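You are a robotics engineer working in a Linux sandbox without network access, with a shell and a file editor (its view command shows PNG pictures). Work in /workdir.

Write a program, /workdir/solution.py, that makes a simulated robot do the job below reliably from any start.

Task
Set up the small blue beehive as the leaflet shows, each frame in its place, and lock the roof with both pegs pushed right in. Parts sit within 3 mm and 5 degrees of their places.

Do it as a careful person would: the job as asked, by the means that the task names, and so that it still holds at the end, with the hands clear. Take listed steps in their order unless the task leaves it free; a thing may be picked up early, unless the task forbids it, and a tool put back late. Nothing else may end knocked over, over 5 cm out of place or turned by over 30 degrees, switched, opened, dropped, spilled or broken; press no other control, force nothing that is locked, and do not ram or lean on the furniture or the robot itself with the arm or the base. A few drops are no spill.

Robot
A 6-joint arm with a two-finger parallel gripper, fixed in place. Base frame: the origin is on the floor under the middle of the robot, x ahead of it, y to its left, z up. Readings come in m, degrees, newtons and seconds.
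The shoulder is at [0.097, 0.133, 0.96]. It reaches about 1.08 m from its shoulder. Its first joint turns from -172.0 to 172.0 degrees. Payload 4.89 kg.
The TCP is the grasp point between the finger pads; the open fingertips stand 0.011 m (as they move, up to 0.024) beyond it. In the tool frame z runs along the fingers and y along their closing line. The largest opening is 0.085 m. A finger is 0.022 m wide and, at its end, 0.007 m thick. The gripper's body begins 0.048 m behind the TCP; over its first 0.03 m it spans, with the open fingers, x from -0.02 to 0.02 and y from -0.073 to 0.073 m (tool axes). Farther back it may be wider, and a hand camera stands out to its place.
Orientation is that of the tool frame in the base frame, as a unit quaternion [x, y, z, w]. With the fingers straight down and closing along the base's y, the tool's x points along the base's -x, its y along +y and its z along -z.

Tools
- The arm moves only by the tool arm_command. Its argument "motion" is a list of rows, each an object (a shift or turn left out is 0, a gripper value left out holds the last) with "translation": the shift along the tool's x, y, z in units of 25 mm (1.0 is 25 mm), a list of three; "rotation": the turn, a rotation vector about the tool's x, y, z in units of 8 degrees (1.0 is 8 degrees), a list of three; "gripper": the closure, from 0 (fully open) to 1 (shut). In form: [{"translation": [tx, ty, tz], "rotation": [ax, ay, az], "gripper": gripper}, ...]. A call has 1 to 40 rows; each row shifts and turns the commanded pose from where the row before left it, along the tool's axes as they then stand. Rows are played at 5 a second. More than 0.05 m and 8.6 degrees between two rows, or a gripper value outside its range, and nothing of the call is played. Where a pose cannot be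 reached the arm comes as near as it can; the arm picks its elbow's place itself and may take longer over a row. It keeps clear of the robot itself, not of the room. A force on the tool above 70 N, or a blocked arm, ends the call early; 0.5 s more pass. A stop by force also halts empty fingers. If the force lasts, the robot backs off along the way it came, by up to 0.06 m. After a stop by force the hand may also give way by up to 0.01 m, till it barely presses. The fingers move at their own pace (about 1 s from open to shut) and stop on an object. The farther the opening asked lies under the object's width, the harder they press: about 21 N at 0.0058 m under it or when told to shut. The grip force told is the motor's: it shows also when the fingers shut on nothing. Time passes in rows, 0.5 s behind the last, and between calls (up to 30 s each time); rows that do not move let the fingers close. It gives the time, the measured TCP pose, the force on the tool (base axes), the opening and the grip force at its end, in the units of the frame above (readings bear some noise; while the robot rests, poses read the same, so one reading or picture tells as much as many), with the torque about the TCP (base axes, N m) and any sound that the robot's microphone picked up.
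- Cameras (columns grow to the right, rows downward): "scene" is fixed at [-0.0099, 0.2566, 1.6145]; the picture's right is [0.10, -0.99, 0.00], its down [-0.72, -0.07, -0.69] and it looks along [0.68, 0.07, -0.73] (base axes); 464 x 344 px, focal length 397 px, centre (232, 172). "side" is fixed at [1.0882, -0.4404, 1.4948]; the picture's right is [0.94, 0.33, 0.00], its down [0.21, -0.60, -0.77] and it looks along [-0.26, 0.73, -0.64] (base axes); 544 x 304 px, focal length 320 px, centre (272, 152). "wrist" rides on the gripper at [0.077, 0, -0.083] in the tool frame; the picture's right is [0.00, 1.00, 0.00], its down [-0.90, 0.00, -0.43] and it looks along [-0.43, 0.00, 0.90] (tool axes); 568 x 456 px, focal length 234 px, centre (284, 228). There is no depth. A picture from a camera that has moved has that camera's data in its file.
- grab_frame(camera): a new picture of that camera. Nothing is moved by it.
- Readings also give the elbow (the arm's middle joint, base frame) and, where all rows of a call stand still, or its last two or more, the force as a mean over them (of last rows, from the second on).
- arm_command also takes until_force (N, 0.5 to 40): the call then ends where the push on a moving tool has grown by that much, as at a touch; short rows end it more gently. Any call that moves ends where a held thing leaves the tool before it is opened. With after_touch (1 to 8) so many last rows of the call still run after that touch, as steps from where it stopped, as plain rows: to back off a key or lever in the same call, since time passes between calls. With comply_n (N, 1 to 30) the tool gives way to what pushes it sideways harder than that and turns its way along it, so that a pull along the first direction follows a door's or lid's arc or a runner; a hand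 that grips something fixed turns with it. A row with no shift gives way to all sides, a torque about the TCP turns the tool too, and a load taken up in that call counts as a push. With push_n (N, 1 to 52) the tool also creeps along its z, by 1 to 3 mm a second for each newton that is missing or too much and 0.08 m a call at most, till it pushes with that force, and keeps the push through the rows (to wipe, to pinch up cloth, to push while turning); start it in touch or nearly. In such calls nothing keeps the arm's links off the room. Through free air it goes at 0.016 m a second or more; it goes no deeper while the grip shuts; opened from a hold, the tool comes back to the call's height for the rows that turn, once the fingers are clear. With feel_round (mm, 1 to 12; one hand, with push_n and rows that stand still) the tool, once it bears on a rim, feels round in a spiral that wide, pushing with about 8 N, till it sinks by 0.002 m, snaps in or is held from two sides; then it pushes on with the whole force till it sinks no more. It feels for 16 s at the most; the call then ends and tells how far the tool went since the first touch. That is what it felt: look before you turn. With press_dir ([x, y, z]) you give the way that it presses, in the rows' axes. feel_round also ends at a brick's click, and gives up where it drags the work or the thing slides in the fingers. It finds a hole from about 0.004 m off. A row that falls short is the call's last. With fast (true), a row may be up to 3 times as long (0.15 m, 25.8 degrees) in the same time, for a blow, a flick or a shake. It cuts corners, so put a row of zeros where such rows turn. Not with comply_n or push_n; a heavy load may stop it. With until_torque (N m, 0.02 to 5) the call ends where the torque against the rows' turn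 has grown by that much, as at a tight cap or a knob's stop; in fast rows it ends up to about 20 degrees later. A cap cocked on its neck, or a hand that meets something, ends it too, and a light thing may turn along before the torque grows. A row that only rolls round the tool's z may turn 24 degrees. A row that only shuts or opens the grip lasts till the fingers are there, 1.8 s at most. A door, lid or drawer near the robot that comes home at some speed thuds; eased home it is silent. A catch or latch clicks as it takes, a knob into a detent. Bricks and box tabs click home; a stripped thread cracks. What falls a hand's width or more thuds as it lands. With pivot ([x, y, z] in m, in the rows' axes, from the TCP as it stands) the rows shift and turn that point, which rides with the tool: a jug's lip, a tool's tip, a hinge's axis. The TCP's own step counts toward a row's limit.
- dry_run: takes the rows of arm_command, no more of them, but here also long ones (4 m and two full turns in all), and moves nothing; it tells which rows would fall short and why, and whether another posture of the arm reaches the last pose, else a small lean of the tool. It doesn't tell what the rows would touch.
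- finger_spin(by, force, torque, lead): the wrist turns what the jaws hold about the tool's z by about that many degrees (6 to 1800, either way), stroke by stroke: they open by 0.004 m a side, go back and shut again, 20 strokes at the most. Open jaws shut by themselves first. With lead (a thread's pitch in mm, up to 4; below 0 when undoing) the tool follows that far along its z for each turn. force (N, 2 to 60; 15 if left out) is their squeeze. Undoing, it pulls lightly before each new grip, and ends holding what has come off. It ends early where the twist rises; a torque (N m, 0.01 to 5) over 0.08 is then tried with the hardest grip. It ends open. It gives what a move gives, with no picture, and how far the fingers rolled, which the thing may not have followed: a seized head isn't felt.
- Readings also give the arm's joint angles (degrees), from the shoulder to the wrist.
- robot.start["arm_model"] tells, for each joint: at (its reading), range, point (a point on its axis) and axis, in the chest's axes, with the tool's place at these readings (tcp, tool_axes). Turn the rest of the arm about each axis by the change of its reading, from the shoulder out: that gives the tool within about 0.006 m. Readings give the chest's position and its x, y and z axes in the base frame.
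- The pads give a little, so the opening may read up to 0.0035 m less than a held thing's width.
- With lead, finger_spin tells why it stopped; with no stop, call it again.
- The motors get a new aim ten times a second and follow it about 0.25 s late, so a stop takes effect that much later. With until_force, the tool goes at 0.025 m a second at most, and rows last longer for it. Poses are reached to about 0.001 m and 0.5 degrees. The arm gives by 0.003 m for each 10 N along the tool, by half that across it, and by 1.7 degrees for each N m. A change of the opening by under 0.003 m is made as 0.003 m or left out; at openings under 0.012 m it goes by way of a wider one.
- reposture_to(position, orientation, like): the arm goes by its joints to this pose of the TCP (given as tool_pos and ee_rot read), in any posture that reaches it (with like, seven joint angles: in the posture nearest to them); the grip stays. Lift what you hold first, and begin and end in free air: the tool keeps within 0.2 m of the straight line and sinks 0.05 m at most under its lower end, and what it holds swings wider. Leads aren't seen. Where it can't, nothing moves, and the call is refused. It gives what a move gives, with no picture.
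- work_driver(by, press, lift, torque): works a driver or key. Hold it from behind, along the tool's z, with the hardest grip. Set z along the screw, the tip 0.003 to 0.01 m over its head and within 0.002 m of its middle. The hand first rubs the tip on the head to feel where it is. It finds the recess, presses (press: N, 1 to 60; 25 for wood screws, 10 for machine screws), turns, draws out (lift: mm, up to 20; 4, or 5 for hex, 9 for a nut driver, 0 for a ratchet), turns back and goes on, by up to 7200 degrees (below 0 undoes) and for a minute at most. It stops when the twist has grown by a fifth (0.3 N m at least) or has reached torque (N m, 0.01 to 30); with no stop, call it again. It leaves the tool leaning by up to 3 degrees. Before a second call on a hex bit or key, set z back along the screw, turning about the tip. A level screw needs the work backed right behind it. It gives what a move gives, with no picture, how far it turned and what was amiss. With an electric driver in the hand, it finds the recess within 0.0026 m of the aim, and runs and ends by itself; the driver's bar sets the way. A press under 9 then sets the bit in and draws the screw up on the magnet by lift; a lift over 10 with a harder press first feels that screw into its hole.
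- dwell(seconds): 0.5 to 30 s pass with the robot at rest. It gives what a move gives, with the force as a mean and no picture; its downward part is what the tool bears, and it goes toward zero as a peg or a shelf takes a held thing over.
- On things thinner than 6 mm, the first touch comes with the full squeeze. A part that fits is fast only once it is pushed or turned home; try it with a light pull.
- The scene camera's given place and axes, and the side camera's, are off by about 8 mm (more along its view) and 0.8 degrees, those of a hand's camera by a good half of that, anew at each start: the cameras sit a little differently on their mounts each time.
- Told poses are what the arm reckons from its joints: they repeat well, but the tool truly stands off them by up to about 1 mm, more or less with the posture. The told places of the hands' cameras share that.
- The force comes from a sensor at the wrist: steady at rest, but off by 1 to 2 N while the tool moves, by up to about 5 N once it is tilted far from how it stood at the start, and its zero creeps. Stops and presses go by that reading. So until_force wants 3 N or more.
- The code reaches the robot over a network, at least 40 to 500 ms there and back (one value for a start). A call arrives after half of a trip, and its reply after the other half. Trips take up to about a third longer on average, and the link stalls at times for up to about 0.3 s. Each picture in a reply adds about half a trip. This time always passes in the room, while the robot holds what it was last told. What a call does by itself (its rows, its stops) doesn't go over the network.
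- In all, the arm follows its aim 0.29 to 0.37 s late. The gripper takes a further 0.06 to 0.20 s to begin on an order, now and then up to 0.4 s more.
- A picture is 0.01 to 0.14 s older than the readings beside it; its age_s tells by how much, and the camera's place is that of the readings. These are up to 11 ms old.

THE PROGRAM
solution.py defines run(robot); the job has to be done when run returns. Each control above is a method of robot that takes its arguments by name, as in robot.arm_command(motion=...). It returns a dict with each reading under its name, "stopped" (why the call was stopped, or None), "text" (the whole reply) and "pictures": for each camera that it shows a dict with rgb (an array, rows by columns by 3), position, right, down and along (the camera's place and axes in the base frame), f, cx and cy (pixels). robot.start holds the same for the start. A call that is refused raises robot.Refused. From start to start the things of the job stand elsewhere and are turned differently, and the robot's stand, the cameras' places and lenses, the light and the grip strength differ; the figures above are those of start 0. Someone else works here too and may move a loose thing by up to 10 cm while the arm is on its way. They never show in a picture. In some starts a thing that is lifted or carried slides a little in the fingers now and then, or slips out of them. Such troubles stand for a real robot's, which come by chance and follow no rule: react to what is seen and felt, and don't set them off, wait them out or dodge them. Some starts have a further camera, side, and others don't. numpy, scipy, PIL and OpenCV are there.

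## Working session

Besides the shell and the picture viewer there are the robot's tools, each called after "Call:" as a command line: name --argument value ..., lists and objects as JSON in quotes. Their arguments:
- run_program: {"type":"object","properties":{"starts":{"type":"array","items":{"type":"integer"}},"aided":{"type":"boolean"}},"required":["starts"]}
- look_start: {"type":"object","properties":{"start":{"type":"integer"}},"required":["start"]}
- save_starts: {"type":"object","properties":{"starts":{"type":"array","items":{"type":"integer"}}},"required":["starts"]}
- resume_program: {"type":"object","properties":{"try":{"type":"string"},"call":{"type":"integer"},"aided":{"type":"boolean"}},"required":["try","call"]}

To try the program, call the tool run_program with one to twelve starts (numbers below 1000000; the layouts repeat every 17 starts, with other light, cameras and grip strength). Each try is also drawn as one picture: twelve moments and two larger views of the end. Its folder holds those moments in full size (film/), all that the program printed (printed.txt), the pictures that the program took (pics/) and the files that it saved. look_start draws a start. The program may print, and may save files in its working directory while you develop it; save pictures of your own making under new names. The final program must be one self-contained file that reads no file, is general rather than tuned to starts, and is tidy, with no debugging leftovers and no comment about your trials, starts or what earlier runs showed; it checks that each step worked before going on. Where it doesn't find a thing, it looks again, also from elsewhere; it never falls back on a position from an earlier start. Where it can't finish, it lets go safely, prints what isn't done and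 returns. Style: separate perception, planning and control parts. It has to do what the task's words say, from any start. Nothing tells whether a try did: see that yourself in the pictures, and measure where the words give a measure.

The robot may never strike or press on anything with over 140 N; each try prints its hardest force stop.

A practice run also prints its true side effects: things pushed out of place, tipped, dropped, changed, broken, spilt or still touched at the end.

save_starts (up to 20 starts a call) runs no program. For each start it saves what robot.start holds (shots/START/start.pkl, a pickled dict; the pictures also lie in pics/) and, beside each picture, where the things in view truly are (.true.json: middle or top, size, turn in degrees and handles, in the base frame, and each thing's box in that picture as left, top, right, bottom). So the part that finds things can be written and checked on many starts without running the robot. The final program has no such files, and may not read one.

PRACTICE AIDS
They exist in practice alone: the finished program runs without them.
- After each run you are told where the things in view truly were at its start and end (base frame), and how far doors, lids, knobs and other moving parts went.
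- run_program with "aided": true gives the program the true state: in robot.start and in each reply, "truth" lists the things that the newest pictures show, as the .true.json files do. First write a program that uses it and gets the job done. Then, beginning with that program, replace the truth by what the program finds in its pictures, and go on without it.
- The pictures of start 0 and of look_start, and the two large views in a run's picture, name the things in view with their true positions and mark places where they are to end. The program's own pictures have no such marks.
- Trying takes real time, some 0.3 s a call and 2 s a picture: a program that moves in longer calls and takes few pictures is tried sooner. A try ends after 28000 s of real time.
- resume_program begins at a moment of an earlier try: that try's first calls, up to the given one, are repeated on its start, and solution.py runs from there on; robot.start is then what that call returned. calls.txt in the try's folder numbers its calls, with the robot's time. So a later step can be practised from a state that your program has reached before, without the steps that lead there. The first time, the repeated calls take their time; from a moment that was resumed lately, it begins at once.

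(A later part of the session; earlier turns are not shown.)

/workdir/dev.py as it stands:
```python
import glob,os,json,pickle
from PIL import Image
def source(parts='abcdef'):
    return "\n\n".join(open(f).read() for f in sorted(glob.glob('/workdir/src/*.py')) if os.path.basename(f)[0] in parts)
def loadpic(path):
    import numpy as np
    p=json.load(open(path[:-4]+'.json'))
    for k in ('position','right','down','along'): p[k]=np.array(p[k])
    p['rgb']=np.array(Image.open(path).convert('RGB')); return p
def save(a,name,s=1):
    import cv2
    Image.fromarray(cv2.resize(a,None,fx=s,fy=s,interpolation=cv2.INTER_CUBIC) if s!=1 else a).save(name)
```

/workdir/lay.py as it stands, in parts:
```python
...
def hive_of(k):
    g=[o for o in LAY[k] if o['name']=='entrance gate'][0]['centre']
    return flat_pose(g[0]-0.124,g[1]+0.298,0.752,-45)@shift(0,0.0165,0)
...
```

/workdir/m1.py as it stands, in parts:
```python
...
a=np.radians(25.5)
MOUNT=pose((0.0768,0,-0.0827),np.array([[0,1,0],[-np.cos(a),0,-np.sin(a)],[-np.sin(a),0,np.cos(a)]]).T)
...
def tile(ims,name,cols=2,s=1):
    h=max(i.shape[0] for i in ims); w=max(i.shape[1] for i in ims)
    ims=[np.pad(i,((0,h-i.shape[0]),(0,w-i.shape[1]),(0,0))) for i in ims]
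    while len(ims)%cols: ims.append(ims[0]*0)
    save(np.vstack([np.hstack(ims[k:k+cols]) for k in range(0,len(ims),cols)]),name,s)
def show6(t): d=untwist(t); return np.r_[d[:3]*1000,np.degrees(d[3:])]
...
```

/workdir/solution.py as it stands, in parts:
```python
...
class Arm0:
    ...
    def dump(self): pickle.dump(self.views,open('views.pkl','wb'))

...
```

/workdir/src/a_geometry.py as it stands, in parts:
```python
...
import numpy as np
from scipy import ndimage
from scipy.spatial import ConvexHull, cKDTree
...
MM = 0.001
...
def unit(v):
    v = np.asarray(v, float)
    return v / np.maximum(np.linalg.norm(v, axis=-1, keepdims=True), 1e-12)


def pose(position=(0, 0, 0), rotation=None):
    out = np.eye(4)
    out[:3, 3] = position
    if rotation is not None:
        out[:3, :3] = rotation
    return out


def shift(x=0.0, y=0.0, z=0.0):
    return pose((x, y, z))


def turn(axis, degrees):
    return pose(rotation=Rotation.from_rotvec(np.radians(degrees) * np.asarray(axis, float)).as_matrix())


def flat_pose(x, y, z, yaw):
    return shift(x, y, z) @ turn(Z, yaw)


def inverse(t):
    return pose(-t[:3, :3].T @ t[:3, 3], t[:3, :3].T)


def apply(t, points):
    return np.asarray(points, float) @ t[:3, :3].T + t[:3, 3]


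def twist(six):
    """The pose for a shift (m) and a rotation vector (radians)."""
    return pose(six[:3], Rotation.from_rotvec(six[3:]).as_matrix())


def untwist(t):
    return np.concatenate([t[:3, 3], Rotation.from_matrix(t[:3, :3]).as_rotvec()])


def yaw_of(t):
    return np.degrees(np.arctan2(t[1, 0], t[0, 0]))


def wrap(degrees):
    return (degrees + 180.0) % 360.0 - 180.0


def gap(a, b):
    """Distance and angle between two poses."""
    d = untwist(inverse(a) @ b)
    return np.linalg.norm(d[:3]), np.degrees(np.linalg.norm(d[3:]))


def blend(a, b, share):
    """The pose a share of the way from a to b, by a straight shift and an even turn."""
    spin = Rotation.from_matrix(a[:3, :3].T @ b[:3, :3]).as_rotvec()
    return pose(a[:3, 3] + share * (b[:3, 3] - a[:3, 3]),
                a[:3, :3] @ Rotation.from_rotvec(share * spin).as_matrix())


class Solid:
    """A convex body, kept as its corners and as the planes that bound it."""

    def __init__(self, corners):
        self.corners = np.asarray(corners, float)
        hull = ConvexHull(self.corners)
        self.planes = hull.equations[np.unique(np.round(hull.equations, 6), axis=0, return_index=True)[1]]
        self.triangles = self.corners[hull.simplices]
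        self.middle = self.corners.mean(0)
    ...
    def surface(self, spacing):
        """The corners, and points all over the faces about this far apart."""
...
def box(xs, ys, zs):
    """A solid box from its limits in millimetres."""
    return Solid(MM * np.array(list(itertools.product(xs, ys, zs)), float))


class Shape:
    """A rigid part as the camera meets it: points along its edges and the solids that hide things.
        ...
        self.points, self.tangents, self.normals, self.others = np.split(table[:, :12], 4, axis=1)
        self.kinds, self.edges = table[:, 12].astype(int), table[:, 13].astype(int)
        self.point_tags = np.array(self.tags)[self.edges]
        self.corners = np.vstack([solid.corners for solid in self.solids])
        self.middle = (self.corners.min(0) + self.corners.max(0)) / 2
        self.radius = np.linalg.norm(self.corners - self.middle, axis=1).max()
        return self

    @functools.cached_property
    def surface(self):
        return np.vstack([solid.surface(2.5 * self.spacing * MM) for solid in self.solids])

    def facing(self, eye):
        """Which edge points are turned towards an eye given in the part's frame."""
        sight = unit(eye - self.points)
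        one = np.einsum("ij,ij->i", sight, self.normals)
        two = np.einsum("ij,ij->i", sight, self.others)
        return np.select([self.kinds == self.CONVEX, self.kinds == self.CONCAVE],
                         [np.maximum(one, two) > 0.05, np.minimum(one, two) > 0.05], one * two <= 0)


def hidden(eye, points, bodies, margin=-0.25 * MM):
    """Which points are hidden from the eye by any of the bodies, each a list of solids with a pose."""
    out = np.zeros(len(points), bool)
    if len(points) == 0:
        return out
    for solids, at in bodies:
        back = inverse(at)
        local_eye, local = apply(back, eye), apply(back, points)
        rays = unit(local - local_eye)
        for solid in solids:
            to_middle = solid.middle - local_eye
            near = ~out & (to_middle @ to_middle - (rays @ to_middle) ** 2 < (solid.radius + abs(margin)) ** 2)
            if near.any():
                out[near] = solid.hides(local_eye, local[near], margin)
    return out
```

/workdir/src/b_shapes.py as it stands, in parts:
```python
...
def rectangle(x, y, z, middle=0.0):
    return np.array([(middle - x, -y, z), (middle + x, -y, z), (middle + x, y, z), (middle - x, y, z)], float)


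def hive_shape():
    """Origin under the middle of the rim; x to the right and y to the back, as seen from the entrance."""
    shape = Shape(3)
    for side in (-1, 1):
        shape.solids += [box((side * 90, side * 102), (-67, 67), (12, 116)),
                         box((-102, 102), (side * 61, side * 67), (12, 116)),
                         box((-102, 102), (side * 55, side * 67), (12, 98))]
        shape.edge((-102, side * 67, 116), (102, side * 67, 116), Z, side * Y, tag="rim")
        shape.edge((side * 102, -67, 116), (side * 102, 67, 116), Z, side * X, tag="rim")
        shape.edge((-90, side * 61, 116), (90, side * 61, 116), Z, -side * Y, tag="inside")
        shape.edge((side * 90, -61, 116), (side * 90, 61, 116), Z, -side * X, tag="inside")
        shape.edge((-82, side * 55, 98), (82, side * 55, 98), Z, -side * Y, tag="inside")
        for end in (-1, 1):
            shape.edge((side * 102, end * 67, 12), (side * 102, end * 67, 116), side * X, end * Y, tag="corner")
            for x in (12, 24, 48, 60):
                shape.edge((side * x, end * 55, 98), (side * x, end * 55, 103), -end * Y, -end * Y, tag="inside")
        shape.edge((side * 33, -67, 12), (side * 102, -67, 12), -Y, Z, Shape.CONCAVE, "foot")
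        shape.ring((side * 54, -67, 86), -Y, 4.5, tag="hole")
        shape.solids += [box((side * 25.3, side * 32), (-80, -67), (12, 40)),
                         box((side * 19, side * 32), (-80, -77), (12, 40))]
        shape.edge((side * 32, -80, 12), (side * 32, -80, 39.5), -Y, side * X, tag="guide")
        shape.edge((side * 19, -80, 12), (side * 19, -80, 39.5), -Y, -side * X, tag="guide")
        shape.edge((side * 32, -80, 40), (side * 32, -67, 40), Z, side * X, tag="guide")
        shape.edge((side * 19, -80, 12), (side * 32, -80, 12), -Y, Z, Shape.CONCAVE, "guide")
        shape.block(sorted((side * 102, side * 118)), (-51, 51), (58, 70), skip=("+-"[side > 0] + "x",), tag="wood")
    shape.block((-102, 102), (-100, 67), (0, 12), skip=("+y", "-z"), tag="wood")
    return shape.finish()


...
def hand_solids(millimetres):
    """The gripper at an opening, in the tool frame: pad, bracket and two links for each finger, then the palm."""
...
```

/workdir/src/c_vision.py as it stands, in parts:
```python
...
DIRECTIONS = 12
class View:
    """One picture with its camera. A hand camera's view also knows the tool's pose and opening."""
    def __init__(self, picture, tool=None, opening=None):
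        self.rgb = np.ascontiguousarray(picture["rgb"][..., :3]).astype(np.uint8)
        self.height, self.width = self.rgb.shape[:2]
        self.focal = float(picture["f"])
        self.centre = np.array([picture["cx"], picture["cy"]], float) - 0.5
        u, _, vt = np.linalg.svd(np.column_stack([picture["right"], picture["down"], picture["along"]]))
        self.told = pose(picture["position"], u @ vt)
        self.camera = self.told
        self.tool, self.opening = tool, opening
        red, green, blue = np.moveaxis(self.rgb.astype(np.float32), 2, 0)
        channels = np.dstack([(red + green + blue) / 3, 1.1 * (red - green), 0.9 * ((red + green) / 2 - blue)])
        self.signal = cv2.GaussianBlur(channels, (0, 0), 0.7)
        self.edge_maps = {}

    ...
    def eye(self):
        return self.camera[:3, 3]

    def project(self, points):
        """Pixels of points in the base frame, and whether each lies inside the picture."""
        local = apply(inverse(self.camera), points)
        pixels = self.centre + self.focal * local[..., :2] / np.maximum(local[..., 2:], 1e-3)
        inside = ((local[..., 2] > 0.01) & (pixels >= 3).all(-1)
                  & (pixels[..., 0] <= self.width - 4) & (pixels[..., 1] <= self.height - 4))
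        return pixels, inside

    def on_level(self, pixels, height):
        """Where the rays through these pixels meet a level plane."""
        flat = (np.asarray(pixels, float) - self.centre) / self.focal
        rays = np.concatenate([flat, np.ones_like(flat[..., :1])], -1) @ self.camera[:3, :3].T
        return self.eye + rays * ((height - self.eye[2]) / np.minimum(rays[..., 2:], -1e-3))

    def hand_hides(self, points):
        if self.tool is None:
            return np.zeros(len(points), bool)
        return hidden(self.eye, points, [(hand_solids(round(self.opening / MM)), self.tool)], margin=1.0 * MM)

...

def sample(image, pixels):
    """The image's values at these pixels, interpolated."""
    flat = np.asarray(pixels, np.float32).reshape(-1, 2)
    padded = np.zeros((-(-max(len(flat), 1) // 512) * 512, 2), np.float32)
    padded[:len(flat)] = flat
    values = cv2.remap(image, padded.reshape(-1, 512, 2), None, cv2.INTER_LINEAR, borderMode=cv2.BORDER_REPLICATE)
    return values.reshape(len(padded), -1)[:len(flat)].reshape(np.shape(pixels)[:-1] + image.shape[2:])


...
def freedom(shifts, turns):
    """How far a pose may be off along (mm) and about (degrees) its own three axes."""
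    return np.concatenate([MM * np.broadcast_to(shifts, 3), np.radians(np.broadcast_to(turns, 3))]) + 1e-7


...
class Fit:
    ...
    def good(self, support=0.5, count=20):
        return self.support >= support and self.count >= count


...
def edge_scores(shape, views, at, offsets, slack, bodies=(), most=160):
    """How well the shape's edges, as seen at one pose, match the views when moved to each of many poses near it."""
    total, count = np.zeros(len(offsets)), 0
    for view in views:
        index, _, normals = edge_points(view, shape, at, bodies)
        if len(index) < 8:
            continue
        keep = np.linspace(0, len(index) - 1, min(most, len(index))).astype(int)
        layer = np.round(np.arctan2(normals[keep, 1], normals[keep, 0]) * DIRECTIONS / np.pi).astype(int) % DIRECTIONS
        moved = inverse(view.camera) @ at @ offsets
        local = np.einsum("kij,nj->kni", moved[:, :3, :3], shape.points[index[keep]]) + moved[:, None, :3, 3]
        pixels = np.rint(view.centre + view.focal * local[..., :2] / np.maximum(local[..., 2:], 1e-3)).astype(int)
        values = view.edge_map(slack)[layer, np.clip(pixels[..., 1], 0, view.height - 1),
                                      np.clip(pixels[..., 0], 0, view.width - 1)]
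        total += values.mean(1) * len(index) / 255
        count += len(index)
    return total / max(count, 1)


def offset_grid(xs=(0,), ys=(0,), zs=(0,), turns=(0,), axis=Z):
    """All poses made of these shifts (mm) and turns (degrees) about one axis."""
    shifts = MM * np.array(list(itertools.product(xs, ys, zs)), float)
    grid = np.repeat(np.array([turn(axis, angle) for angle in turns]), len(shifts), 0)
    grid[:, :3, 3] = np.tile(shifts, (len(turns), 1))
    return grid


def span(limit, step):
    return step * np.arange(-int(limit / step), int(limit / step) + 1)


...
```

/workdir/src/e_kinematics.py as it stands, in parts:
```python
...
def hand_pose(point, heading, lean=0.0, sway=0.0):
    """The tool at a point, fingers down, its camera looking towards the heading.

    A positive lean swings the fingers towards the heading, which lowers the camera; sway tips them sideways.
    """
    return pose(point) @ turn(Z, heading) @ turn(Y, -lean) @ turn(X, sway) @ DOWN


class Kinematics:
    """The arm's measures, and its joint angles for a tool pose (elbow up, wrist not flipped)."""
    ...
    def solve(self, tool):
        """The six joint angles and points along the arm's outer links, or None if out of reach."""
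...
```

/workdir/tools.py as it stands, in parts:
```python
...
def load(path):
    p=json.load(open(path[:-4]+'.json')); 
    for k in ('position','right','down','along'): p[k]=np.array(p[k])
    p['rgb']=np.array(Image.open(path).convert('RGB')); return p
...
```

```bash
cd /workdir && sed -i 's/(-51, 51), (58, 70), skip/(-50, 50), (56, 68), skip/' src/b_shapes.py && cat > src/f_clearance.py <<'EOF'
# ======================================================================================
# Planning: clearance and routes
# ======================================================================================

LINK_RADIUS = 52 * MM
NEAREST_WRIST = 0.29
TRAVEL_MARGIN = 12 * MM


@functools.cache
def hand_points(millimetres):
    """Points on the hand's surface at an opening (tool frame), and the room that each one needs round it."""
    solids = hand_solids(millimetres)
    groups = [(solid.surface(4 * MM), 0.0) for solid in solids[0:2] + solids[4:6]]
    groups += [(solid.surface(8 * MM), 1.5 * MM) for solid in solids[2:4] + solids[6:]]
    groups += [(MM * np.array([(0, 0, z) for z in range(-100, -190, -20)]), 43 * MM),
               (box((60, 92), (-46, 46), (-112, -76)).surface(12 * MM), 5 * MM),
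               (box((30, 60), (-15, 15), (-125, -95)).surface(12 * MM), 5 * MM)]
    return (np.vstack([points for points, _ in groups]),
            np.concatenate([np.full(len(points), room) for points, room in groups]))


def clearance(points, room, bodies, enough=30 * MM):
    """The least free distance between points, each with room round it, and bodies; at most `enough`."""
    room = np.broadcast_to(room, len(points))
    least = enough
    for solids, at in bodies:
        local = apply(inverse(at), points)
        low, high = (local - room[:, None]).min(0) - least, (local + room[:, None]).max(0) + least
        for solid in solids:
            if (solid.corners.max(0) > low).all() and (solid.corners.min(0) < high).all():
                least = min(least, (solid.distance(local) - room).min())
    return least


class Load:
    """What the hand is like on a way: its opening, and the shape that it holds with its pose in the tool frame."""

    def __init__(self, opening, shape=None, hold=None):
        self.points, self.room = hand_points(int(np.clip(round(opening / MM), 0, 85)))
        self.laden = shape is not None
        if self.laden:
            self.points = np.vstack([self.points, apply(hold, shape.surface)])
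            self.room = np.concatenate([self.room, np.zeros(len(shape.surface))])


class Leg:
    """A stretch of a route: the tool's pose as a function of the share of the way."""

    def __init__(self, along):
        self.along = along
        poses = [along(share) for share in np.linspace(0, 1, 7)]
        self.length, self.angle = 6 * np.max([gap(a, b) for a, b in zip(poses, poses[1:])], axis=0)

    def poses(self, step, turn_step):
        count = int(max(self.length / step, self.angle / turn_step)) + 1
        return [self.along(share) for share in np.linspace(0, 1, count + 1)]


def line(start, end):
    return Leg(lambda share: blend(start, end, share))


class Planner:
    """Tells where the arm can go without touching anything, and by which way."""

    def __init__(self, start):
        self.arm = Kinematics(start)
        self.bracket = inverse(tool_pose(start)) @ camera_pose(start["pictures"]["wrist"])

    def links(self, tool):
        """Points along the arm, or None where the pose is out of easy reach or the arm would meet itself."""
        solved = self.arm.solve(tool)
        if solved is None:
            return None
        (swing, _, bend, pitch, yaw, roll), links = solved
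        fine = (abs(swing) < 165 and 14 < bend < 148 and -10 < pitch < 165 and 25 < yaw < 155 and abs(roll) < 172
                and np.hypot(*(links[1] - self.arm.foot)[:2]) > NEAREST_WRIST)
        return links if fine else None

    def free(self, tool, load, bodies):
        """The free distance round the arm, the hand and its load; far below zero where it is out of reach."""
        links = self.links(tool)
        if links is None:
            return -1.0
        return clearance(np.vstack([apply(tool, load.points), links]),
                         np.concatenate([load.room, np.full(len(links), LINK_RADIUS)]), bodies)

    def passes(self, leg, load, bodies, margin, step=15 * MM):
        poses = leg.poses(step, 6.0)
        return (all(self.links(tool) is not None for tool in poses[1:])
                and all(self.free(tool, load, bodies) >= margin for tool in poses[1:]))

    def raised(self, tool, height, inward):
        out = tool.copy()
        out[2, 3] = max(tool[2, 3], height)
        out[:2, 3] -= inward * unit((tool[:3, 3] - self.arm.foot)[:2])
        return out

    def ways_up(self, tool, height, load, bodies):
        """A free way from a pose up to a height, as its corners: straight up, or partly inwards if reach is short."""
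        margin = min(TRAVEL_MARGIN / 2, self.free(tool, load, bodies) - 0.7 * MM)
        for inward, share in ((0, 0), (0.04, 0.5), (0.04, 0), (0.09, 0.5), (0.09, 0), (0.15, 0)):
            corners = [tool, self.raised(tool, tool[2, 3] + share * (height - tool[2, 3]), 0),
                       self.raised(tool, height, inward)]
            corners = [tool] + [b for a, b in zip(corners, corners[1:]) if gap(a, b)[0] > 0.1 * MM]
            if all(self.passes(line(a, b), load, bodies, margin) for a, b in zip(corners, corners[1:])):
                return corners
        return None

    def route(self, start, end, load, bodies):
        """Legs that lead from one pose to another over whatever stands between them, or None."""
        ends = min(self.free(start, load, bodies), self.free(end, load, bodies))
        if self.links(end) is None:
            return None
        distance, angle = gap(start, end)
        if distance < 0.06 and angle < 20 and self.passes(line(start, end), load, bodies,
                                                          min(TRAVEL_MARGIN, ends - 0.7 * MM), 5 * MM):
            return [line(start, end)]
        for height in min(start[2, 3], end[2, 3]) + 0.03 * np.arange(13):
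            up, down = self.ways_up(start, height, load, bodies), self.ways_up(end, height, load, bodies)
            if up is None or down is None:
                continue
            across = Leg(functools.partial(self.arm.swing, up[-1], down[-1]))
            if self.passes(across, load, bodies, TRAVEL_MARGIN):
                down = down[::-1]
                return [*map(line, up, up[1:]), across, *map(line, down, down[1:])]
        return None

    def viewpoints(self, point, distance, heading, lean):
        """Reachable tool poses whose camera has the point well in view, those nearest to the wish first."""
        choices = sorted(itertools.product(range(-180, 180, 15), (-20, -10, 0, 10, 20, 30, 40, 50)),
                         key=lambda choice: abs(choice[0]) / 45 + abs(choice[1]) / 15)
        sight = self.bracket[:3, :3] @ unit((0, -0.12, 1))
        for more_heading, more_lean in choices:
            if -30 <= lean + more_lean <= 45:
                tool = hand_pose(point, heading + more_heading, lean + more_lean)
                tool = tool @ pose(-self.bracket[:3, 3] - distance * sight)
                if self.links(tool) is not None:
                    yield tool
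EOF
cat > src/h_control.py <<'EOF'
# ======================================================================================
# Control
# ======================================================================================

WIDEST = 0.085
ROW_SHIFT, ROW_TURN, MOST_ROWS = 0.025, 8.0, 40
STILL = {"translation": [0.0, 0.0, 0.0]}


class Arm:
    """The arm and its gripper. Every move starts from the pose last read, with the arm at rest."""

    def __init__(self, robot, bracket):
        self.robot = robot
        self.bracket = bracket
        self.mount = np.eye(4)
        self.note(robot.start)

    def note(self, reply):
        self.at = tool_pose(reply)
        self.opening = reply["gripper_width"]
        self.force = np.array(reply.get("mean force", reply["force"]), float)
        self.moment = np.array(reply["moment"], float)
        self.stopped = reply.get("stopped")

    def rows(self, poses):
        steps = [untwist(inverse(a) @ b) for a, b in zip([self.at] + poses, poses)]
        return [{"translation": (step[:3] / ROW_SHIFT).tolist(),
                 "rotation": (np.degrees(step[3:]) / ROW_TURN).tolist()} for step in steps]

    def play(self, poses, **options):
        """Runs through the poses, a row for each, and comes to rest. Tells whether nothing stopped it."""
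        rows = self.rows(poses) + [STILL] * 2
        for first in range(0, len(rows), MOST_ROWS):
            self.note(self.robot.arm_command(motion=rows[first:first + MOST_ROWS], **options))
            if self.stopped:
                return False
        return True

    def follow(self, legs, laden=False):
        """Follows a route, easing in and out of each leg. Tells whether it got to the end."""
        step, turn_step = (0.02, 4.0) if laden else (0.03, 5.2)
        poses = []
        for leg in legs:
            shares = np.linspace(0, 1, int(max(leg.length / step, leg.angle / turn_step)) + 3)[1:]
            poses += [leg.along(share * share * (3 - 2 * share)) for share in shares]
        if not self.play(poses):
            return False
        distance, angle = gap(self.at, poses[-1])
        return distance < 4 * MM and angle < 2

    def feel(self, end, force, step=2 * MM, **options):
        """Goes straight to a pose in short rows, unless the push on the tool grows by the force on the way."""
        return self.play(line(self.at, end).poses(step, 1.0)[1:], until_force=force, **options)

    def open(self, width):
        closure = float(np.clip(1 - width / WIDEST, 0, 1))
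        self.note(self.robot.arm_command(motion=[{"gripper": closure}]))

    def shut(self):
        self.open(0.0)

    def rest(self):
        self.note(self.robot.dwell(seconds=0.5))

    def look(self):
        view = View(self.robot.grab_frame(camera="wrist")["pictures"]["wrist"])
        self.at = view.told @ inverse(self.bracket)
        view.camera, view.tool, view.opening = view.told @ self.mount, self.at, self.opening
        return view

    def look_from(self, camera):
        return View(self.robot.grab_frame(camera=camera)["pictures"][camera])
EOF
python - <<'EOF'
s=open('src/a_geometry.py').read()
s=s.replace('''class Solid:''','''def tool_pose(reply):
    return pose(reply["tool_pos"], Rotation.from_quat(reply["ee_rot"]).as_matrix())


def camera_pose(picture):
    u, _, vt = np.linalg.svd(np.column_stack([picture["right"], picture["down"], picture["along"]]))
    return pose(picture["position"], u @ vt)


class Solid:''')
open('src/a_geometry.py','w').write(s)
s=open('src/c_vision.py').read()
s=s.replace('''        u, _, vt = np.linalg.svd(np.column_stack([picture["right"], picture["down"], picture["along"]]))
        self.told = pose(picture["position"], u @ vt)
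        self.camera = self.told
''','''        self.told = self.camera = camera_pose(picture)
''')
open('src/c_vision.py','w').write(s)
EOF
python - <<'EOF'
from lay import *
for k in (0,1,5,9,12):
    s=START[k]; print(show6(inverse(MOUNT)@inverse(tool_pose(s))@camera_pose(s['pictures']['wrist'])),[(n,p['f'],p['rgb'].shape[:2]) for n,p in s['pictures'].items()])
print(START[0].keys())
tile([cv2.resize(START[k]['pictures']['wrist']['rgb'],(340,273),interpolation=cv2.INTER_AREA) for k in range(15)],'v/o.png',cols=5)
EOF
```

```text
[-0.15 -0.   -0.22 -0.04  0.05  0.1 ] [('scene', 397.0, (344, 464)), ('wrist', 234.0, (456, 568)), ('side', 320.4, (304, 544))]
[ 0.15  0.12 -0.33  0.02  0.    0.06] [('scene', 331.2, (344, 464)), ('wrist', 234.0, (456, 568)), ('side', 417.6, (304, 544))]
[-0.3  -0.09 -0.27  0.05 -0.04  0.05] [('scene', 368.3, (344, 464)), ('wrist', 234.0, (456, 568)), ('side', 417.6, (304, 544))]
[-0.25  0.09 -0.18 -0.11  0.02 -0.01] [('scene', 335.5, (344, 464)), ('wrist', 234.0, (456, 568)), ('side', 298.7, (304, 544))]
[ 0.   -0.18 -0.31  0.04  0.11  0.05] [('scene', 353.8, (344, 464)), ('wrist', 234.0, (456, 568)), ('side', 356.7, (304, 544))]
dict_keys(['stopped', 'text', 'clock', 'tool_pos', 'ee_rot', 'force', 'moment', 'gripper_width', 'gripper_force', 'joint angles', 'elbow', 'chest position', 'chest axes', 'pictures', 'arm_model'])
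```

View /workdir/v/o.png

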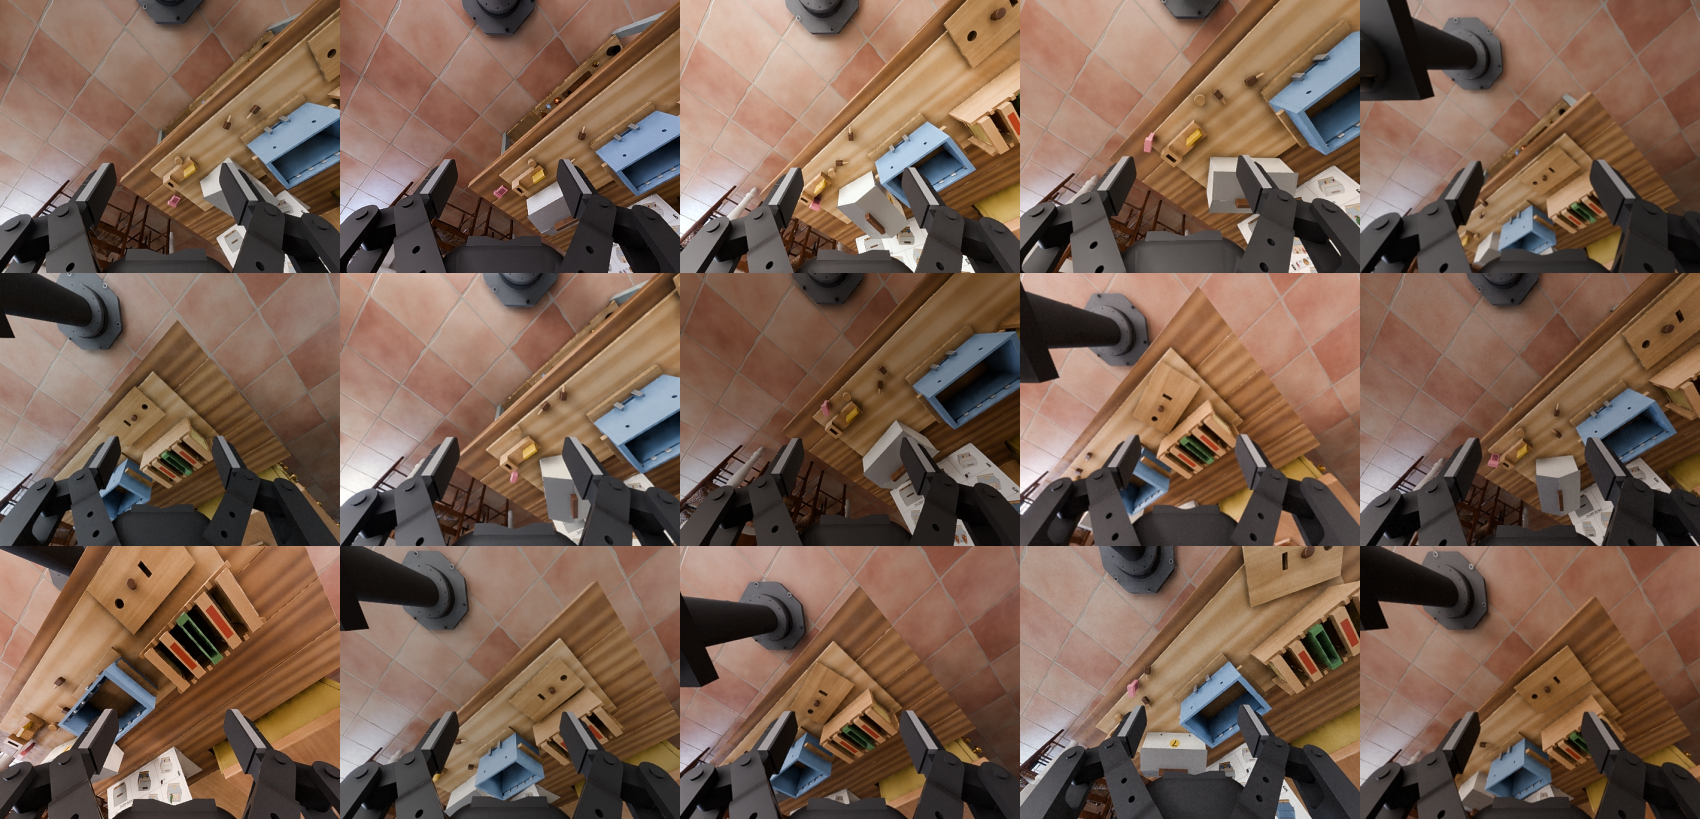

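```bash
cd /workdir && python - <<'EOF'
s=open('src/c_vision.py').read()
i=s.index('    def hand_hides'); j=s.index('def sample(')
s=s[:i]+'''    @functools.cached_property
    def open_sight(self):
        """A picture that is 1 where the room shows, and 0 at its own border and where the hand is in the way."""
        mask = np.zeros((self.height, self.width), np.uint8)
        mask[3:-3, 3:-3] = 1
        for solid in hand_solids(round(self.opening / MM)) if self.tool is not None else ():
            cv2.fillConvexPoly(mask, cv2.convexHull(np.rint(self.project(apply(self.tool, solid.corners))[0])
                                                    .astype(np.int32)), 0)
        return cv2.erode(mask, np.ones((7, 7), np.uint8)).astype(np.float32)

    def sees(self, points, bodies=()):
        """Which points are in the picture, with neither the hand nor one of the bodies before them."""
        seen = self.project(points)[1]
        if self.tool is not None:
            seen[seen] = ~hidden(self.eye, points[seen], [(hand_solids(round(self.opening / MM)), self.tool)], 1 * MM)
        seen[seen] = ~hidden(self.eye, points[seen], bodies)
        return seen

    def edge_map(self, slack):
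        if slack not in self.edge_maps:
            self.edge_maps[slack] = edge_layers(edge_field(self.signal), slack)
        return self.edge_maps[slack]


def edge_field(signal):
    """The edges in a picture as complex numbers: the size tells how clear one is, the angle is twice its normal's.

    Only thin, well aligned edges count, so that wood grain and soft shadows do not.
    """
    fine = signal - cv2.GaussianBlur(signal, (0, 0), 3.0)
    dx, dy = cv2.Sobel(fine, -1, 1, 0, scale=0.25), cv2.Sobel(fine, -1, 0, 1, scale=0.25)
    real, imaginary = (cv2.GaussianBlur(cv2.transform(part, np.ones((1, 3))), (0, 0), 1.0)
                       for part in (dx * dx - dy * dy, 2 * dx * dy))
    energy = np.hypot(real, imaginary)
    floor = 2.0 * np.sqrt(np.median(energy[::3, ::3])) + 0.02 * cv2.blur(signal[..., 0], (5, 5)) + 0.5
    return (real + 1j * imaginary) / (energy + floor ** 2)


def edge_layers(field, slack):
    """For each of a fan of directions, how clear an edge of that direction runs within some pixels of each pixel."""
    clear = np.abs(field) + 1e-6
    disc = cv2.getStructuringElement(cv2.MORPH_ELLIPSE, (2 * slack + 1, 2 * slack + 1))
    layers = []
    for angle in np.arange(DIRECTIONS) * 2 * np.pi / DIRECTIONS:
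        aligned = 0.5 + (field.real * float(np.cos(angle)) + field.imag * float(np.sin(angle))) / (2 * clear)
        layer = (255 * clear * np.square(np.square(aligned))).astype(np.uint8)
        layers.append(cv2.GaussianBlur(cv2.dilate(layer, disc), (0, 0), 0.5 + 0.5 * slack) if slack else layer)
    return np.stack(layers)


def layer_of(normals):
    return np.rint(np.arctan2(normals[:, 1], normals[:, 0]) * DIRECTIONS / np.pi).astype(int) % DIRECTIONS


'''+s[j:]
s=s.replace("layer = np.round(np.arctan2(normals[keep, 1], normals[keep, 0]) * DIRECTIONS / np.pi).astype(int) % DIRECTIONS","layer = layer_of(normals[keep])")
open('src/c_vision.py','w').write(s)
EOF
cat > src/d_detect.py <<'EOF'
# ======================================================================================
# Perception: finding parts
# ======================================================================================

class Chart:
    """A level rectangle of the room, drawn from the views as seen from straight above."""

    def __init__(self, views, frame, size, cell):
        self.frame, self.cell = frame, cell
        self.counts = np.rint(np.asarray(size) / cell).astype(int)
        xs, ys = (cell * (np.arange(count) - count / 2) for count in self.counts)
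        points = apply(frame, np.dstack([*np.meshgrid(xs, ys), np.zeros(self.counts[::-1])]))
        self.cover = np.zeros(self.counts[::-1], np.float32)
        self.rgb = np.zeros((*self.cover.shape, 3), np.float32)
        field = np.zeros(self.cover.shape, np.complex64)
        for view in views:
            pixels = view.project(points)[0].astype(np.float32)
            steep = (view.eye[2] - frame[2, 3]) / np.linalg.norm(points - view.eye, axis=2)
            weight = (cv2.remap(view.open_sight, pixels, None, cv2.INTER_NEAREST) * np.maximum(steep, 0) ** 3
                      * (steep > 0.45)).astype(np.float32)
            if weight.any():
                left, top, width, height = cv2.boundingRect((weight > 0).astype(np.uint8))
                part = np.s_[top:top + height, left:left + width]
                signal, rgb = (cv2.remap(image, pixels[part], None, cv2.INTER_LINEAR, borderMode=cv2.BORDER_REPLICATE)
                               for image in (view.signal, view.rgb))
                field[part] += weight[part] * edge_field(signal)
                self.rgb[part] += weight[part][..., None] * rgb
                self.cover += weight
        self.rgb /= np.maximum(self.cover, 1e-3)[..., None]
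        self.layers = edge_layers(field / np.maximum(self.cover, 1e-3), 1)

    def total(self, images, offsets):
        """The mean of the images, each moved back by its offset in the chart's plane."""
        cells = np.rint(offsets[:, :2] / self.cell).astype(int)
        rows, columns = self.cover.shape
        total = np.zeros((rows, columns), np.uint16)
        for image, (x, y) in zip(images, cells):
            if abs(x) < columns and abs(y) < rows:
                total[max(-y, 0):rows - max(y, 0), max(-x, 0):columns - max(x, 0)] += \
                    image[max(y, 0):rows + min(y, 0), max(x, 0):columns + min(x, 0)]
        return total * np.float32(1 / 255 / len(cells))

    def matches(self, face, count):
        """The best places for a part's top face in the chart, each as a score and a pose of the face."""
        likeness = (255 * face.colour(self.rgb) * (self.cover > 0)).astype(np.uint8)
        step = min(12.0, np.degrees(2.5 * self.cell / np.linalg.norm(face.points, axis=1).max()))
        yaws = np.linspace(0, face.period, int(face.period / step) + 1, endpoint=False)
        best, best_yaw = np.zeros_like(self.cover), np.zeros_like(self.cover)
        for yaw in yaws:
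            turned = turn(Z, yaw)
            layers = layer_of(apply(turned, face.normals))
            score = self.total([self.layers[k] for k in layers], apply(turned, face.points))
            score *= 0.25 + 0.75 * self.total([likeness] * len(face.inside), apply(turned, face.inside))
            best_yaw[score > best] = yaw
            np.maximum(best, score, out=best)
        found = []
        for _ in range(count):
            row, column = np.unravel_index(best.argmax(), best.shape)
            place = self.cell * (np.array([column, row]) - self.counts / 2)
            found.append((float(best[row, column]), self.frame @ flat_pose(*place, 0, best_yaw[row, column])))
            cv2.circle(best, (int(column), int(row)), int(14 * MM / self.cell), 0, -1)
        return found


class Face:
    """The level top face by which a part is found: points on its outline, and points inside that have its colour."""

    def __init__(self, shape, rest, height, period, colour, inside, tags=None):
        points = apply(rest, shape.points)
        normals = np.cross(shape.tangents @ rest[:3, :3].T, Z)
        on_face = ((np.abs(points[:, 2] - height * MM) < 2.5 * MM) & (np.linalg.norm(normals, axis=1) > 0.95)
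                   & (shape.kinds == Shape.CONVEX) & np.isin(shape.point_tags, tags or shape.tags))
        chosen = np.flatnonzero(on_face)
        chosen = chosen[np.linspace(0, len(chosen) - 1, min(len(chosen), 40)).astype(int)]
        self.points, self.normals = points[chosen] * (1, 1, 0), normals[chosen]
        self.height, self.period, self.colour = height * MM, period, colour
        self.inside = MM * np.array([(x, y, 0) for x, y in inside], float)
        self.to_part = shift(z=-self.height) @ rest


def ramp(values, low, high):
    return np.clip((values - low) / (high - low), 0, 1)


def blue(rgb):
    return ramp((rgb[..., 2] - rgb[..., 0]) / (rgb.sum(-1) + 30), 0.0, 0.05)
EOF
cat > t.py <<'EOF'
from lay import *
import time
exec(source('d'))
HS=hive_shape()
face=Face(HS,np.eye(4),116,180,blue,[(x,y) for x in (-96,96) for y in (-50,0,50)]+[(x,y) for x in (-60,0,60) for y in (-64,64)],['rim','inside'])
print(len(face.points))
def spot_hive(view):
    mask=cv2.morphologyEx((blue(cv2.blur(view.rgb,(3,3)).astype(np.float32))*view.open_sight>0.8).astype(np.uint8),cv2.MORPH_CLOSE,np.ones((5,5),np.uint8))
    n,_,st,cen=cv2.connectedComponentsWithStats(mask); out=[]
    for k in 1+np.argsort(-st[1:,4])[:6]:
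        if st[k,4]<300: continue
        for h in np.arange(0.65,1.05,0.025):
            p=view.on_level(cen[k],h); d=np.linalg.norm(p-view.eye)
            size=np.sqrt(st[k,4])*d/view.focal
            if not 0.08<size<0.3 or np.hypot(*p[:2])>1.15: continue
            out+=Chart([view],pose(p),(0.42,0.42),0.003).matches(face,1)
    return sorted(out,key=lambda m:-m[0])
for k in range(17):
    t=time.time(); m=spot_hive(View(START[k]['pictures']['scene'])); H=hive_of(k)
    print(k,'%.1fs'%(time.time()-t),[(round(s,2),tuple(np.round(apply(inverse(H),(a@face.to_part)[:3,3])*1000).astype(int).tolist()),round(wrap(2*(yaw_of(a)+45))/2)) for s,a in m[:3]])
EOF
python t.py
```

```text
40
0 0.7s [(0.58, (-19, 10, 7), -1), (0.57, (-2, 29, -18), -1), (0.53, (-30, -11, 32), -1)]
1 0.5s [(0.54, (-4, 35, -18), -1), (0.52, (-31, 54, -43), -1), (0.49, (25, 14, 7), -1)]
2 1.1s [(0.61, (40, 11, -18), -1), (0.6, (62, 13, -43), -1), (0.6, (14, 4, 7), -1)]
3 0.9s [(0.68, (-20, -10, -18), -1), (0.66, (-4, 0, -43), -1), (0.66, (5, 8, -68), -1)]
4 0.4s [(0.63, (-25, 21, -18), -1), (0.61, (0, 10, 7), -1), (0.6, (-48, 25, -43), 3)]
5 0.8s [(0.66, (-43, -1, -43), -1), (0.65, (-24, -14, -18), -1), (0.62, (-58, 8, -68), -1)]
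6 0.5s [(0.71, (-26, -5, -18), -1), (0.71, (-9, -12, 7), -1), (0.68, (-40, -1, -43), -1)]
7 0.9s [(0.66, (13, -22, 7), -1), (0.65, (25, -15, -18), -1), (0.64, (-5, -32, 32), -1)]
8 0.7s [(0.58, (1, 13, -18), -1), (0.58, (-26, 35, -43), -1), (0.54, (33, -8, 7), -1)]
9 0.7s [(0.62, (2, 4, -18), -1), (0.6, (18, 12, -43), -1), (0.59, (-18, -3, 7), -1)]
10 0.4s [(0.48, (21, 8, -18), -1), (0.45, (-10, -16, 7), -1), (0.44, (168, 133, -168), -1)]
11 1.6s [(0.68, (-14, 37, -43), -1), (0.68, (2, 28, -18), -1), (0.66, (-30, 45, -68), -1)]
12 1.1s [(0.6, (-4, 14, 7), -1), (0.57, (21, -9, 32), -1), (0.57, (-26, 30, -18), -1)]
13 0.7s [(0.47, (8, 16, 7), -1), (0.46, (-10, 2, 32), -1), (0.46, (27, 30, -18), -1)]
14 0.9s [(0.7, (-18, 7, 7), -1), (0.69, (-7, -3, 32), -1), (0.69, (-29, 20, -18), -1)]
15 0.4s [(0.5, (-25, 28, -43), -1), (0.5, (-3, 4, -18), -1), (0.46, (21, -23, 7), -1)]
16 0.4s [(0.5, (-23, 1, -18), -1), (0.49, (12, -24, 7), -1), (0.45, (-55, 25, -43), 3)]
```

```bash
cd /workdir && sed -i 's/^from scipy import ndimage$/from scipy.optimize import least_squares/' src/a_geometry.py && cat >> src/d_detect.py <<'EOF'


HIVE = hive_shape()
RIM = Face(HIVE, np.eye(4), 116, 180, blue, [*itertools.product((-96, 96), (-50, 0, 50)),
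                                             *itertools.product((-60, 0, 60), (-64, 64))], ["rim", "inside"])
LEVEL = freedom(30, (0.02, 0.02, 10))


def spot_hive(view, ceiling):
    """Rough poses of the hive in a picture of the room, best first: blue patches whose top fits the rim."""
    mask = (blue(cv2.blur(view.rgb, (3, 3)).astype(np.float32)) * view.open_sight > 0.8).astype(np.uint8)
    mask = cv2.morphologyEx(mask, cv2.MORPH_CLOSE, np.ones((5, 5), np.uint8))
    _, _, stats, middles = cv2.connectedComponentsWithStats(mask)
    areas = stats[:, cv2.CC_STAT_AREA]
    found = []
    for patch in 1 + np.argsort(-areas[1:])[:6]:
        matches = []
        for height in np.arange(ceiling - 0.4, ceiling, 0.025):
            point = view.on_level(middles[patch], height)
            size = np.sqrt(areas[patch]) * np.linalg.norm(point - view.eye) / view.focal
            if 0.08 < size < 0.3 and np.hypot(*point[:2]) < 1.15:
                matches += Chart([view], pose(point), (0.42, 0.42), 3 * MM).matches(RIM, 1)
        found += sorted(matches, key=lambda match: -match[0])[:1]
    return [face @ RIM.to_part for score, face in sorted(found, key=lambda match: -match[0]) if score > 0.3]


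def sight_hive(view, rough):
    """The hive's pose from one view from above, with its entrance on the side where the edges show it."""
    matches = []
    for rise in span(0.09, 0.01):
        matches += Chart([view], rough @ shift(z=RIM.height + rise), (0.44, 0.38), 2 * MM).matches(RIM, 1)
    fits = [fit(HIVE, [view], face @ RIM.to_part @ turn(Z, half), LEVEL, (6, 5, 4, 3, 2, 1.5))
            for _, face in sorted(matches, key=lambda match: -match[0])[:3] for half in (0, 180)]
    return max(fits, key=lambda found: found.support)


def calibrate(views, at):
    """Finds the hive's pose and the hand camera's true place together, from views taken all round the hive."""
    marks = MM * rectangle(102, 67, 116)
    search = offset_grid(span(12, 1.5), span(12, 1.5), span(12, 3), span(1, 1))
    state, sightings = np.zeros(12), []

    def misses(values):
        apart = [apply(told @ twist(values[:6]) @ seen, marks) - apply(at @ twist(values[6:]), marks)
                 for told, seen in sightings]
        return np.concatenate([np.ravel(apart) / MM, values / np.concatenate([MOUNT_FREEDOM, LEVEL])])

    for view in views:
        view.camera, expected = view.told @ twist(state[:6]), at @ twist(state[6:])
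        best = search[edge_scores(HIVE, [view], expected, search, 1).argmax()]
        found = fit(HIVE, [view], expected @ best, freedom(5, 1), (4, 3, 2, 1.5, 1.5))
        if found.good(0.6):
            sightings.append((view.told, inverse(view.camera) @ found.at))
            state = least_squares(misses, state, loss="soft_l1", x_scale=0.01).x
    return fit(HIVE, views, at @ twist(state[6:]), LEVEL, (3, 3, 2, 1.5, 1.5), centre=at, mount=twist(state[:6]))
EOF
cat > cap1.py <<'EOF'
import pickle,time
def run(robot):
    plan=Planner(robot.start); arm=Arm(robot,plan.bracket); store=[]
    def look(tag):
        r=robot.grab_frame(camera='wrist'); view=View(r['pictures']['wrist'])
        arm.at = view.told @ inverse(arm.bracket)
        view.camera, view.tool, view.opening = view.told @ arm.mount, arm.at, arm.opening
        store.append(dict(pic=r['pictures']['wrist'],tool=arm.at,opening=arm.opening,tag=tag,truth=r.get('truth'),mount=arm.mount)); return view
    def visit(point,distance,heading,lean,bodies,tag):
        load=Load(arm.opening)
        for tool in plan.viewpoints(point,distance,heading,lean):
            if plan.free(tool,load,bodies)<0.015: continue
            legs=plan.route(arm.at,tool,load,bodies)
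            if legs is None: continue
            ok=arm.follow(legs)
            if not ok: print('short',tag,gap(arm.at,tool),arm.stopped,plan.arm.solve(tool)[0].round())
            return look(tag)
        print('no viewpoint',tag)
    def zone(h,top): return [([box((-900,900),(-900,900),(-100,top)),box((-900,900),(240,900),(0,275))],h)]
    rough=spot_hive(View(robot.start['pictures']['scene']),arm.at[2,3])[0]
    if (rough[:3,1]@(rough[:3,3]-plan.arm.foot))<0: rough=rough@turn(Z,180)
    v=visit(apply(rough,(0,0,0.116)),0.36,yaw_of(rough)+90,-10,zone(rough,200),'first')
    f=sight_hive(v,rough); hive=f.at; print('first',hive[:3,3].round(4),round(yaw_of(hive),1),f.support)
    views=[v]
    for (x,y,z),d,h,l in (((0,0,116),0.2,0,-15),((0,0,116),0.2,-60,5),((0,0,116),0.2,-130,-10),((0,-40,90),0.25,0,25),((0,0,116),0.2,60,5),((0,0,116),0.2,130,-10)):
        views.append(visit(apply(hive,MM*np.array((x,y,z))),d,yaw_of(hive)+90+h,l,zone(hive,130),'cal'))
    t=time.time(); f,arm.mount=calibrate(views,hive); hive=f.at; d=untwist(arm.mount)
    print('cal',hive[:3,3].round(4),round(yaw_of(hive),2),round(f.support,2),(d[:3]*1000).round(1),np.degrees(d[3:]).round(2),'%.1fs'%(time.time()-t))
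    for x in (-380,-230,-80,70,220,370,480):
        visit(apply(hive,MM*np.array((x,-60,0))),0.29,yaw_of(hive)+90,-15,zone(hive,130),'survey')
    for x,y in ((400,-170),(200,-170),(0,-170),(-330,-150)):
        visit(apply(hive,MM*np.array((x,y,0))),0.27,yaw_of(hive)+90,10,zone(hive,130),'survey2')
    pickle.dump(dict(views=store,hive=hive,mount=arm.mount),open('views.pkl','wb'))
EOF
python -c "
from dev import *
open('solution.py','w').write(source('abcdefh')+'\n\n'+open('cap1.py').read())"
cat > fake.py <<'EOF'
import pickle,sys,time
from dev import *
exec(source('abcdefh'))
from lay import START,hive_of
for k in (0,4,10,11):
    plan=Planner(START[k]); at=tool_pose(START[k]); hive=hive_of(k); load=Load(0.085)
    def zone(h,top): return [([box((-900,900),(-900,900),(-100,top)),box((-900,900),(240,900),(0,275))],h)]
    t=time.time()
    for p,d,h,l in [((0,0,116),.36,0,-10),((0,0,116),0.2,0,-15),((0,0,116),0.2,-60,5),((0,0,116),0.2,-130,-10),((0,-40,90),0.25,0,25),((0,0,116),0.2,60,5),((0,0,116),0.2,130,-10)]+[((x,-60,0),.29,0,-15) for x in (-380,-230,-80,70,220,370,480)]:
        for tool in plan.viewpoints(apply(hive,MM*np.array(p)),d,yaw_of(hive)+90+h,l):
            if plan.free(tool,load,zone(hive,130))<0.015: continue
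            legs=plan.route(at,tool,load,zone(hive,130))
            if legs is None: print('x',end=''); continue
            at=tool; L=inverse(hive)@tool; print(f'[{np.degrees(np.arctan2(-L[1,0],-L[0,0]))-90:.0f},{np.degrees(np.arcsin(-L[2,0])):.0f},z{L[2,3]*1000:.0f},{len(legs)}]',end=' '); break
        else: print('none',end=' ')
    print('%.1fs'%(time.time()-t),len(load.points))
EOF
python fake.py
```

```text
[0,-10,z377,1] [0,-15,z216,1] [-60,5,z223,1] [-130,-10,z219,1] [0,25,z228,1] [60,5,z223,1] [-230,-10,z219,1] [0,-15,z189,1] [0,-15,z189,1] [0,-15,z189,1] [0,-15,z189,1] [0,-15,z189,1] [0,-5,z192,1] [0,15,z181,1] 0.2s 1418
[0,-0,z374,1] [0,-5,z221,1] [-60,5,z223,1] [-130,-10,z219,1] [0,25,z229,1] [60,5,z223,1] [-230,-10,z219,1] [0,-15,z189,1] [0,-15,z189,1] [0,-15,z189,1] [0,-15,z189,1] [0,-5,z193,1] [0,5,z190,1] [0,15,z182,1] 0.2s 1418
[0,-10,z377,1] [0,-15,z216,1] [-60,5,z223,1] [-130,-10,z219,1] [0,25,z228,1] [60,5,z223,1] [-230,-10,z219,1] [0,-15,z190,1] [0,-15,z190,1] [0,-15,z190,1] [0,-15,z190,1] [0,-15,z190,1] [0,-15,z190,1] [0,-15,z190,1] 0.2s 1418
[0,-0,z374,1] [15,-15,z216,1] [-60,5,z223,1] [-130,-10,z219,1] [0,25,z228,1] [60,5,z223,1] [-230,-10,z219,1] [0,-15,z190,1] [0,-15,z190,1] [0,-15,z190,1] [0,-15,z190,1] [0,-15,z190,1] [0,-5,z193,1] [0,5,z190,1] 0.2s 1418
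```

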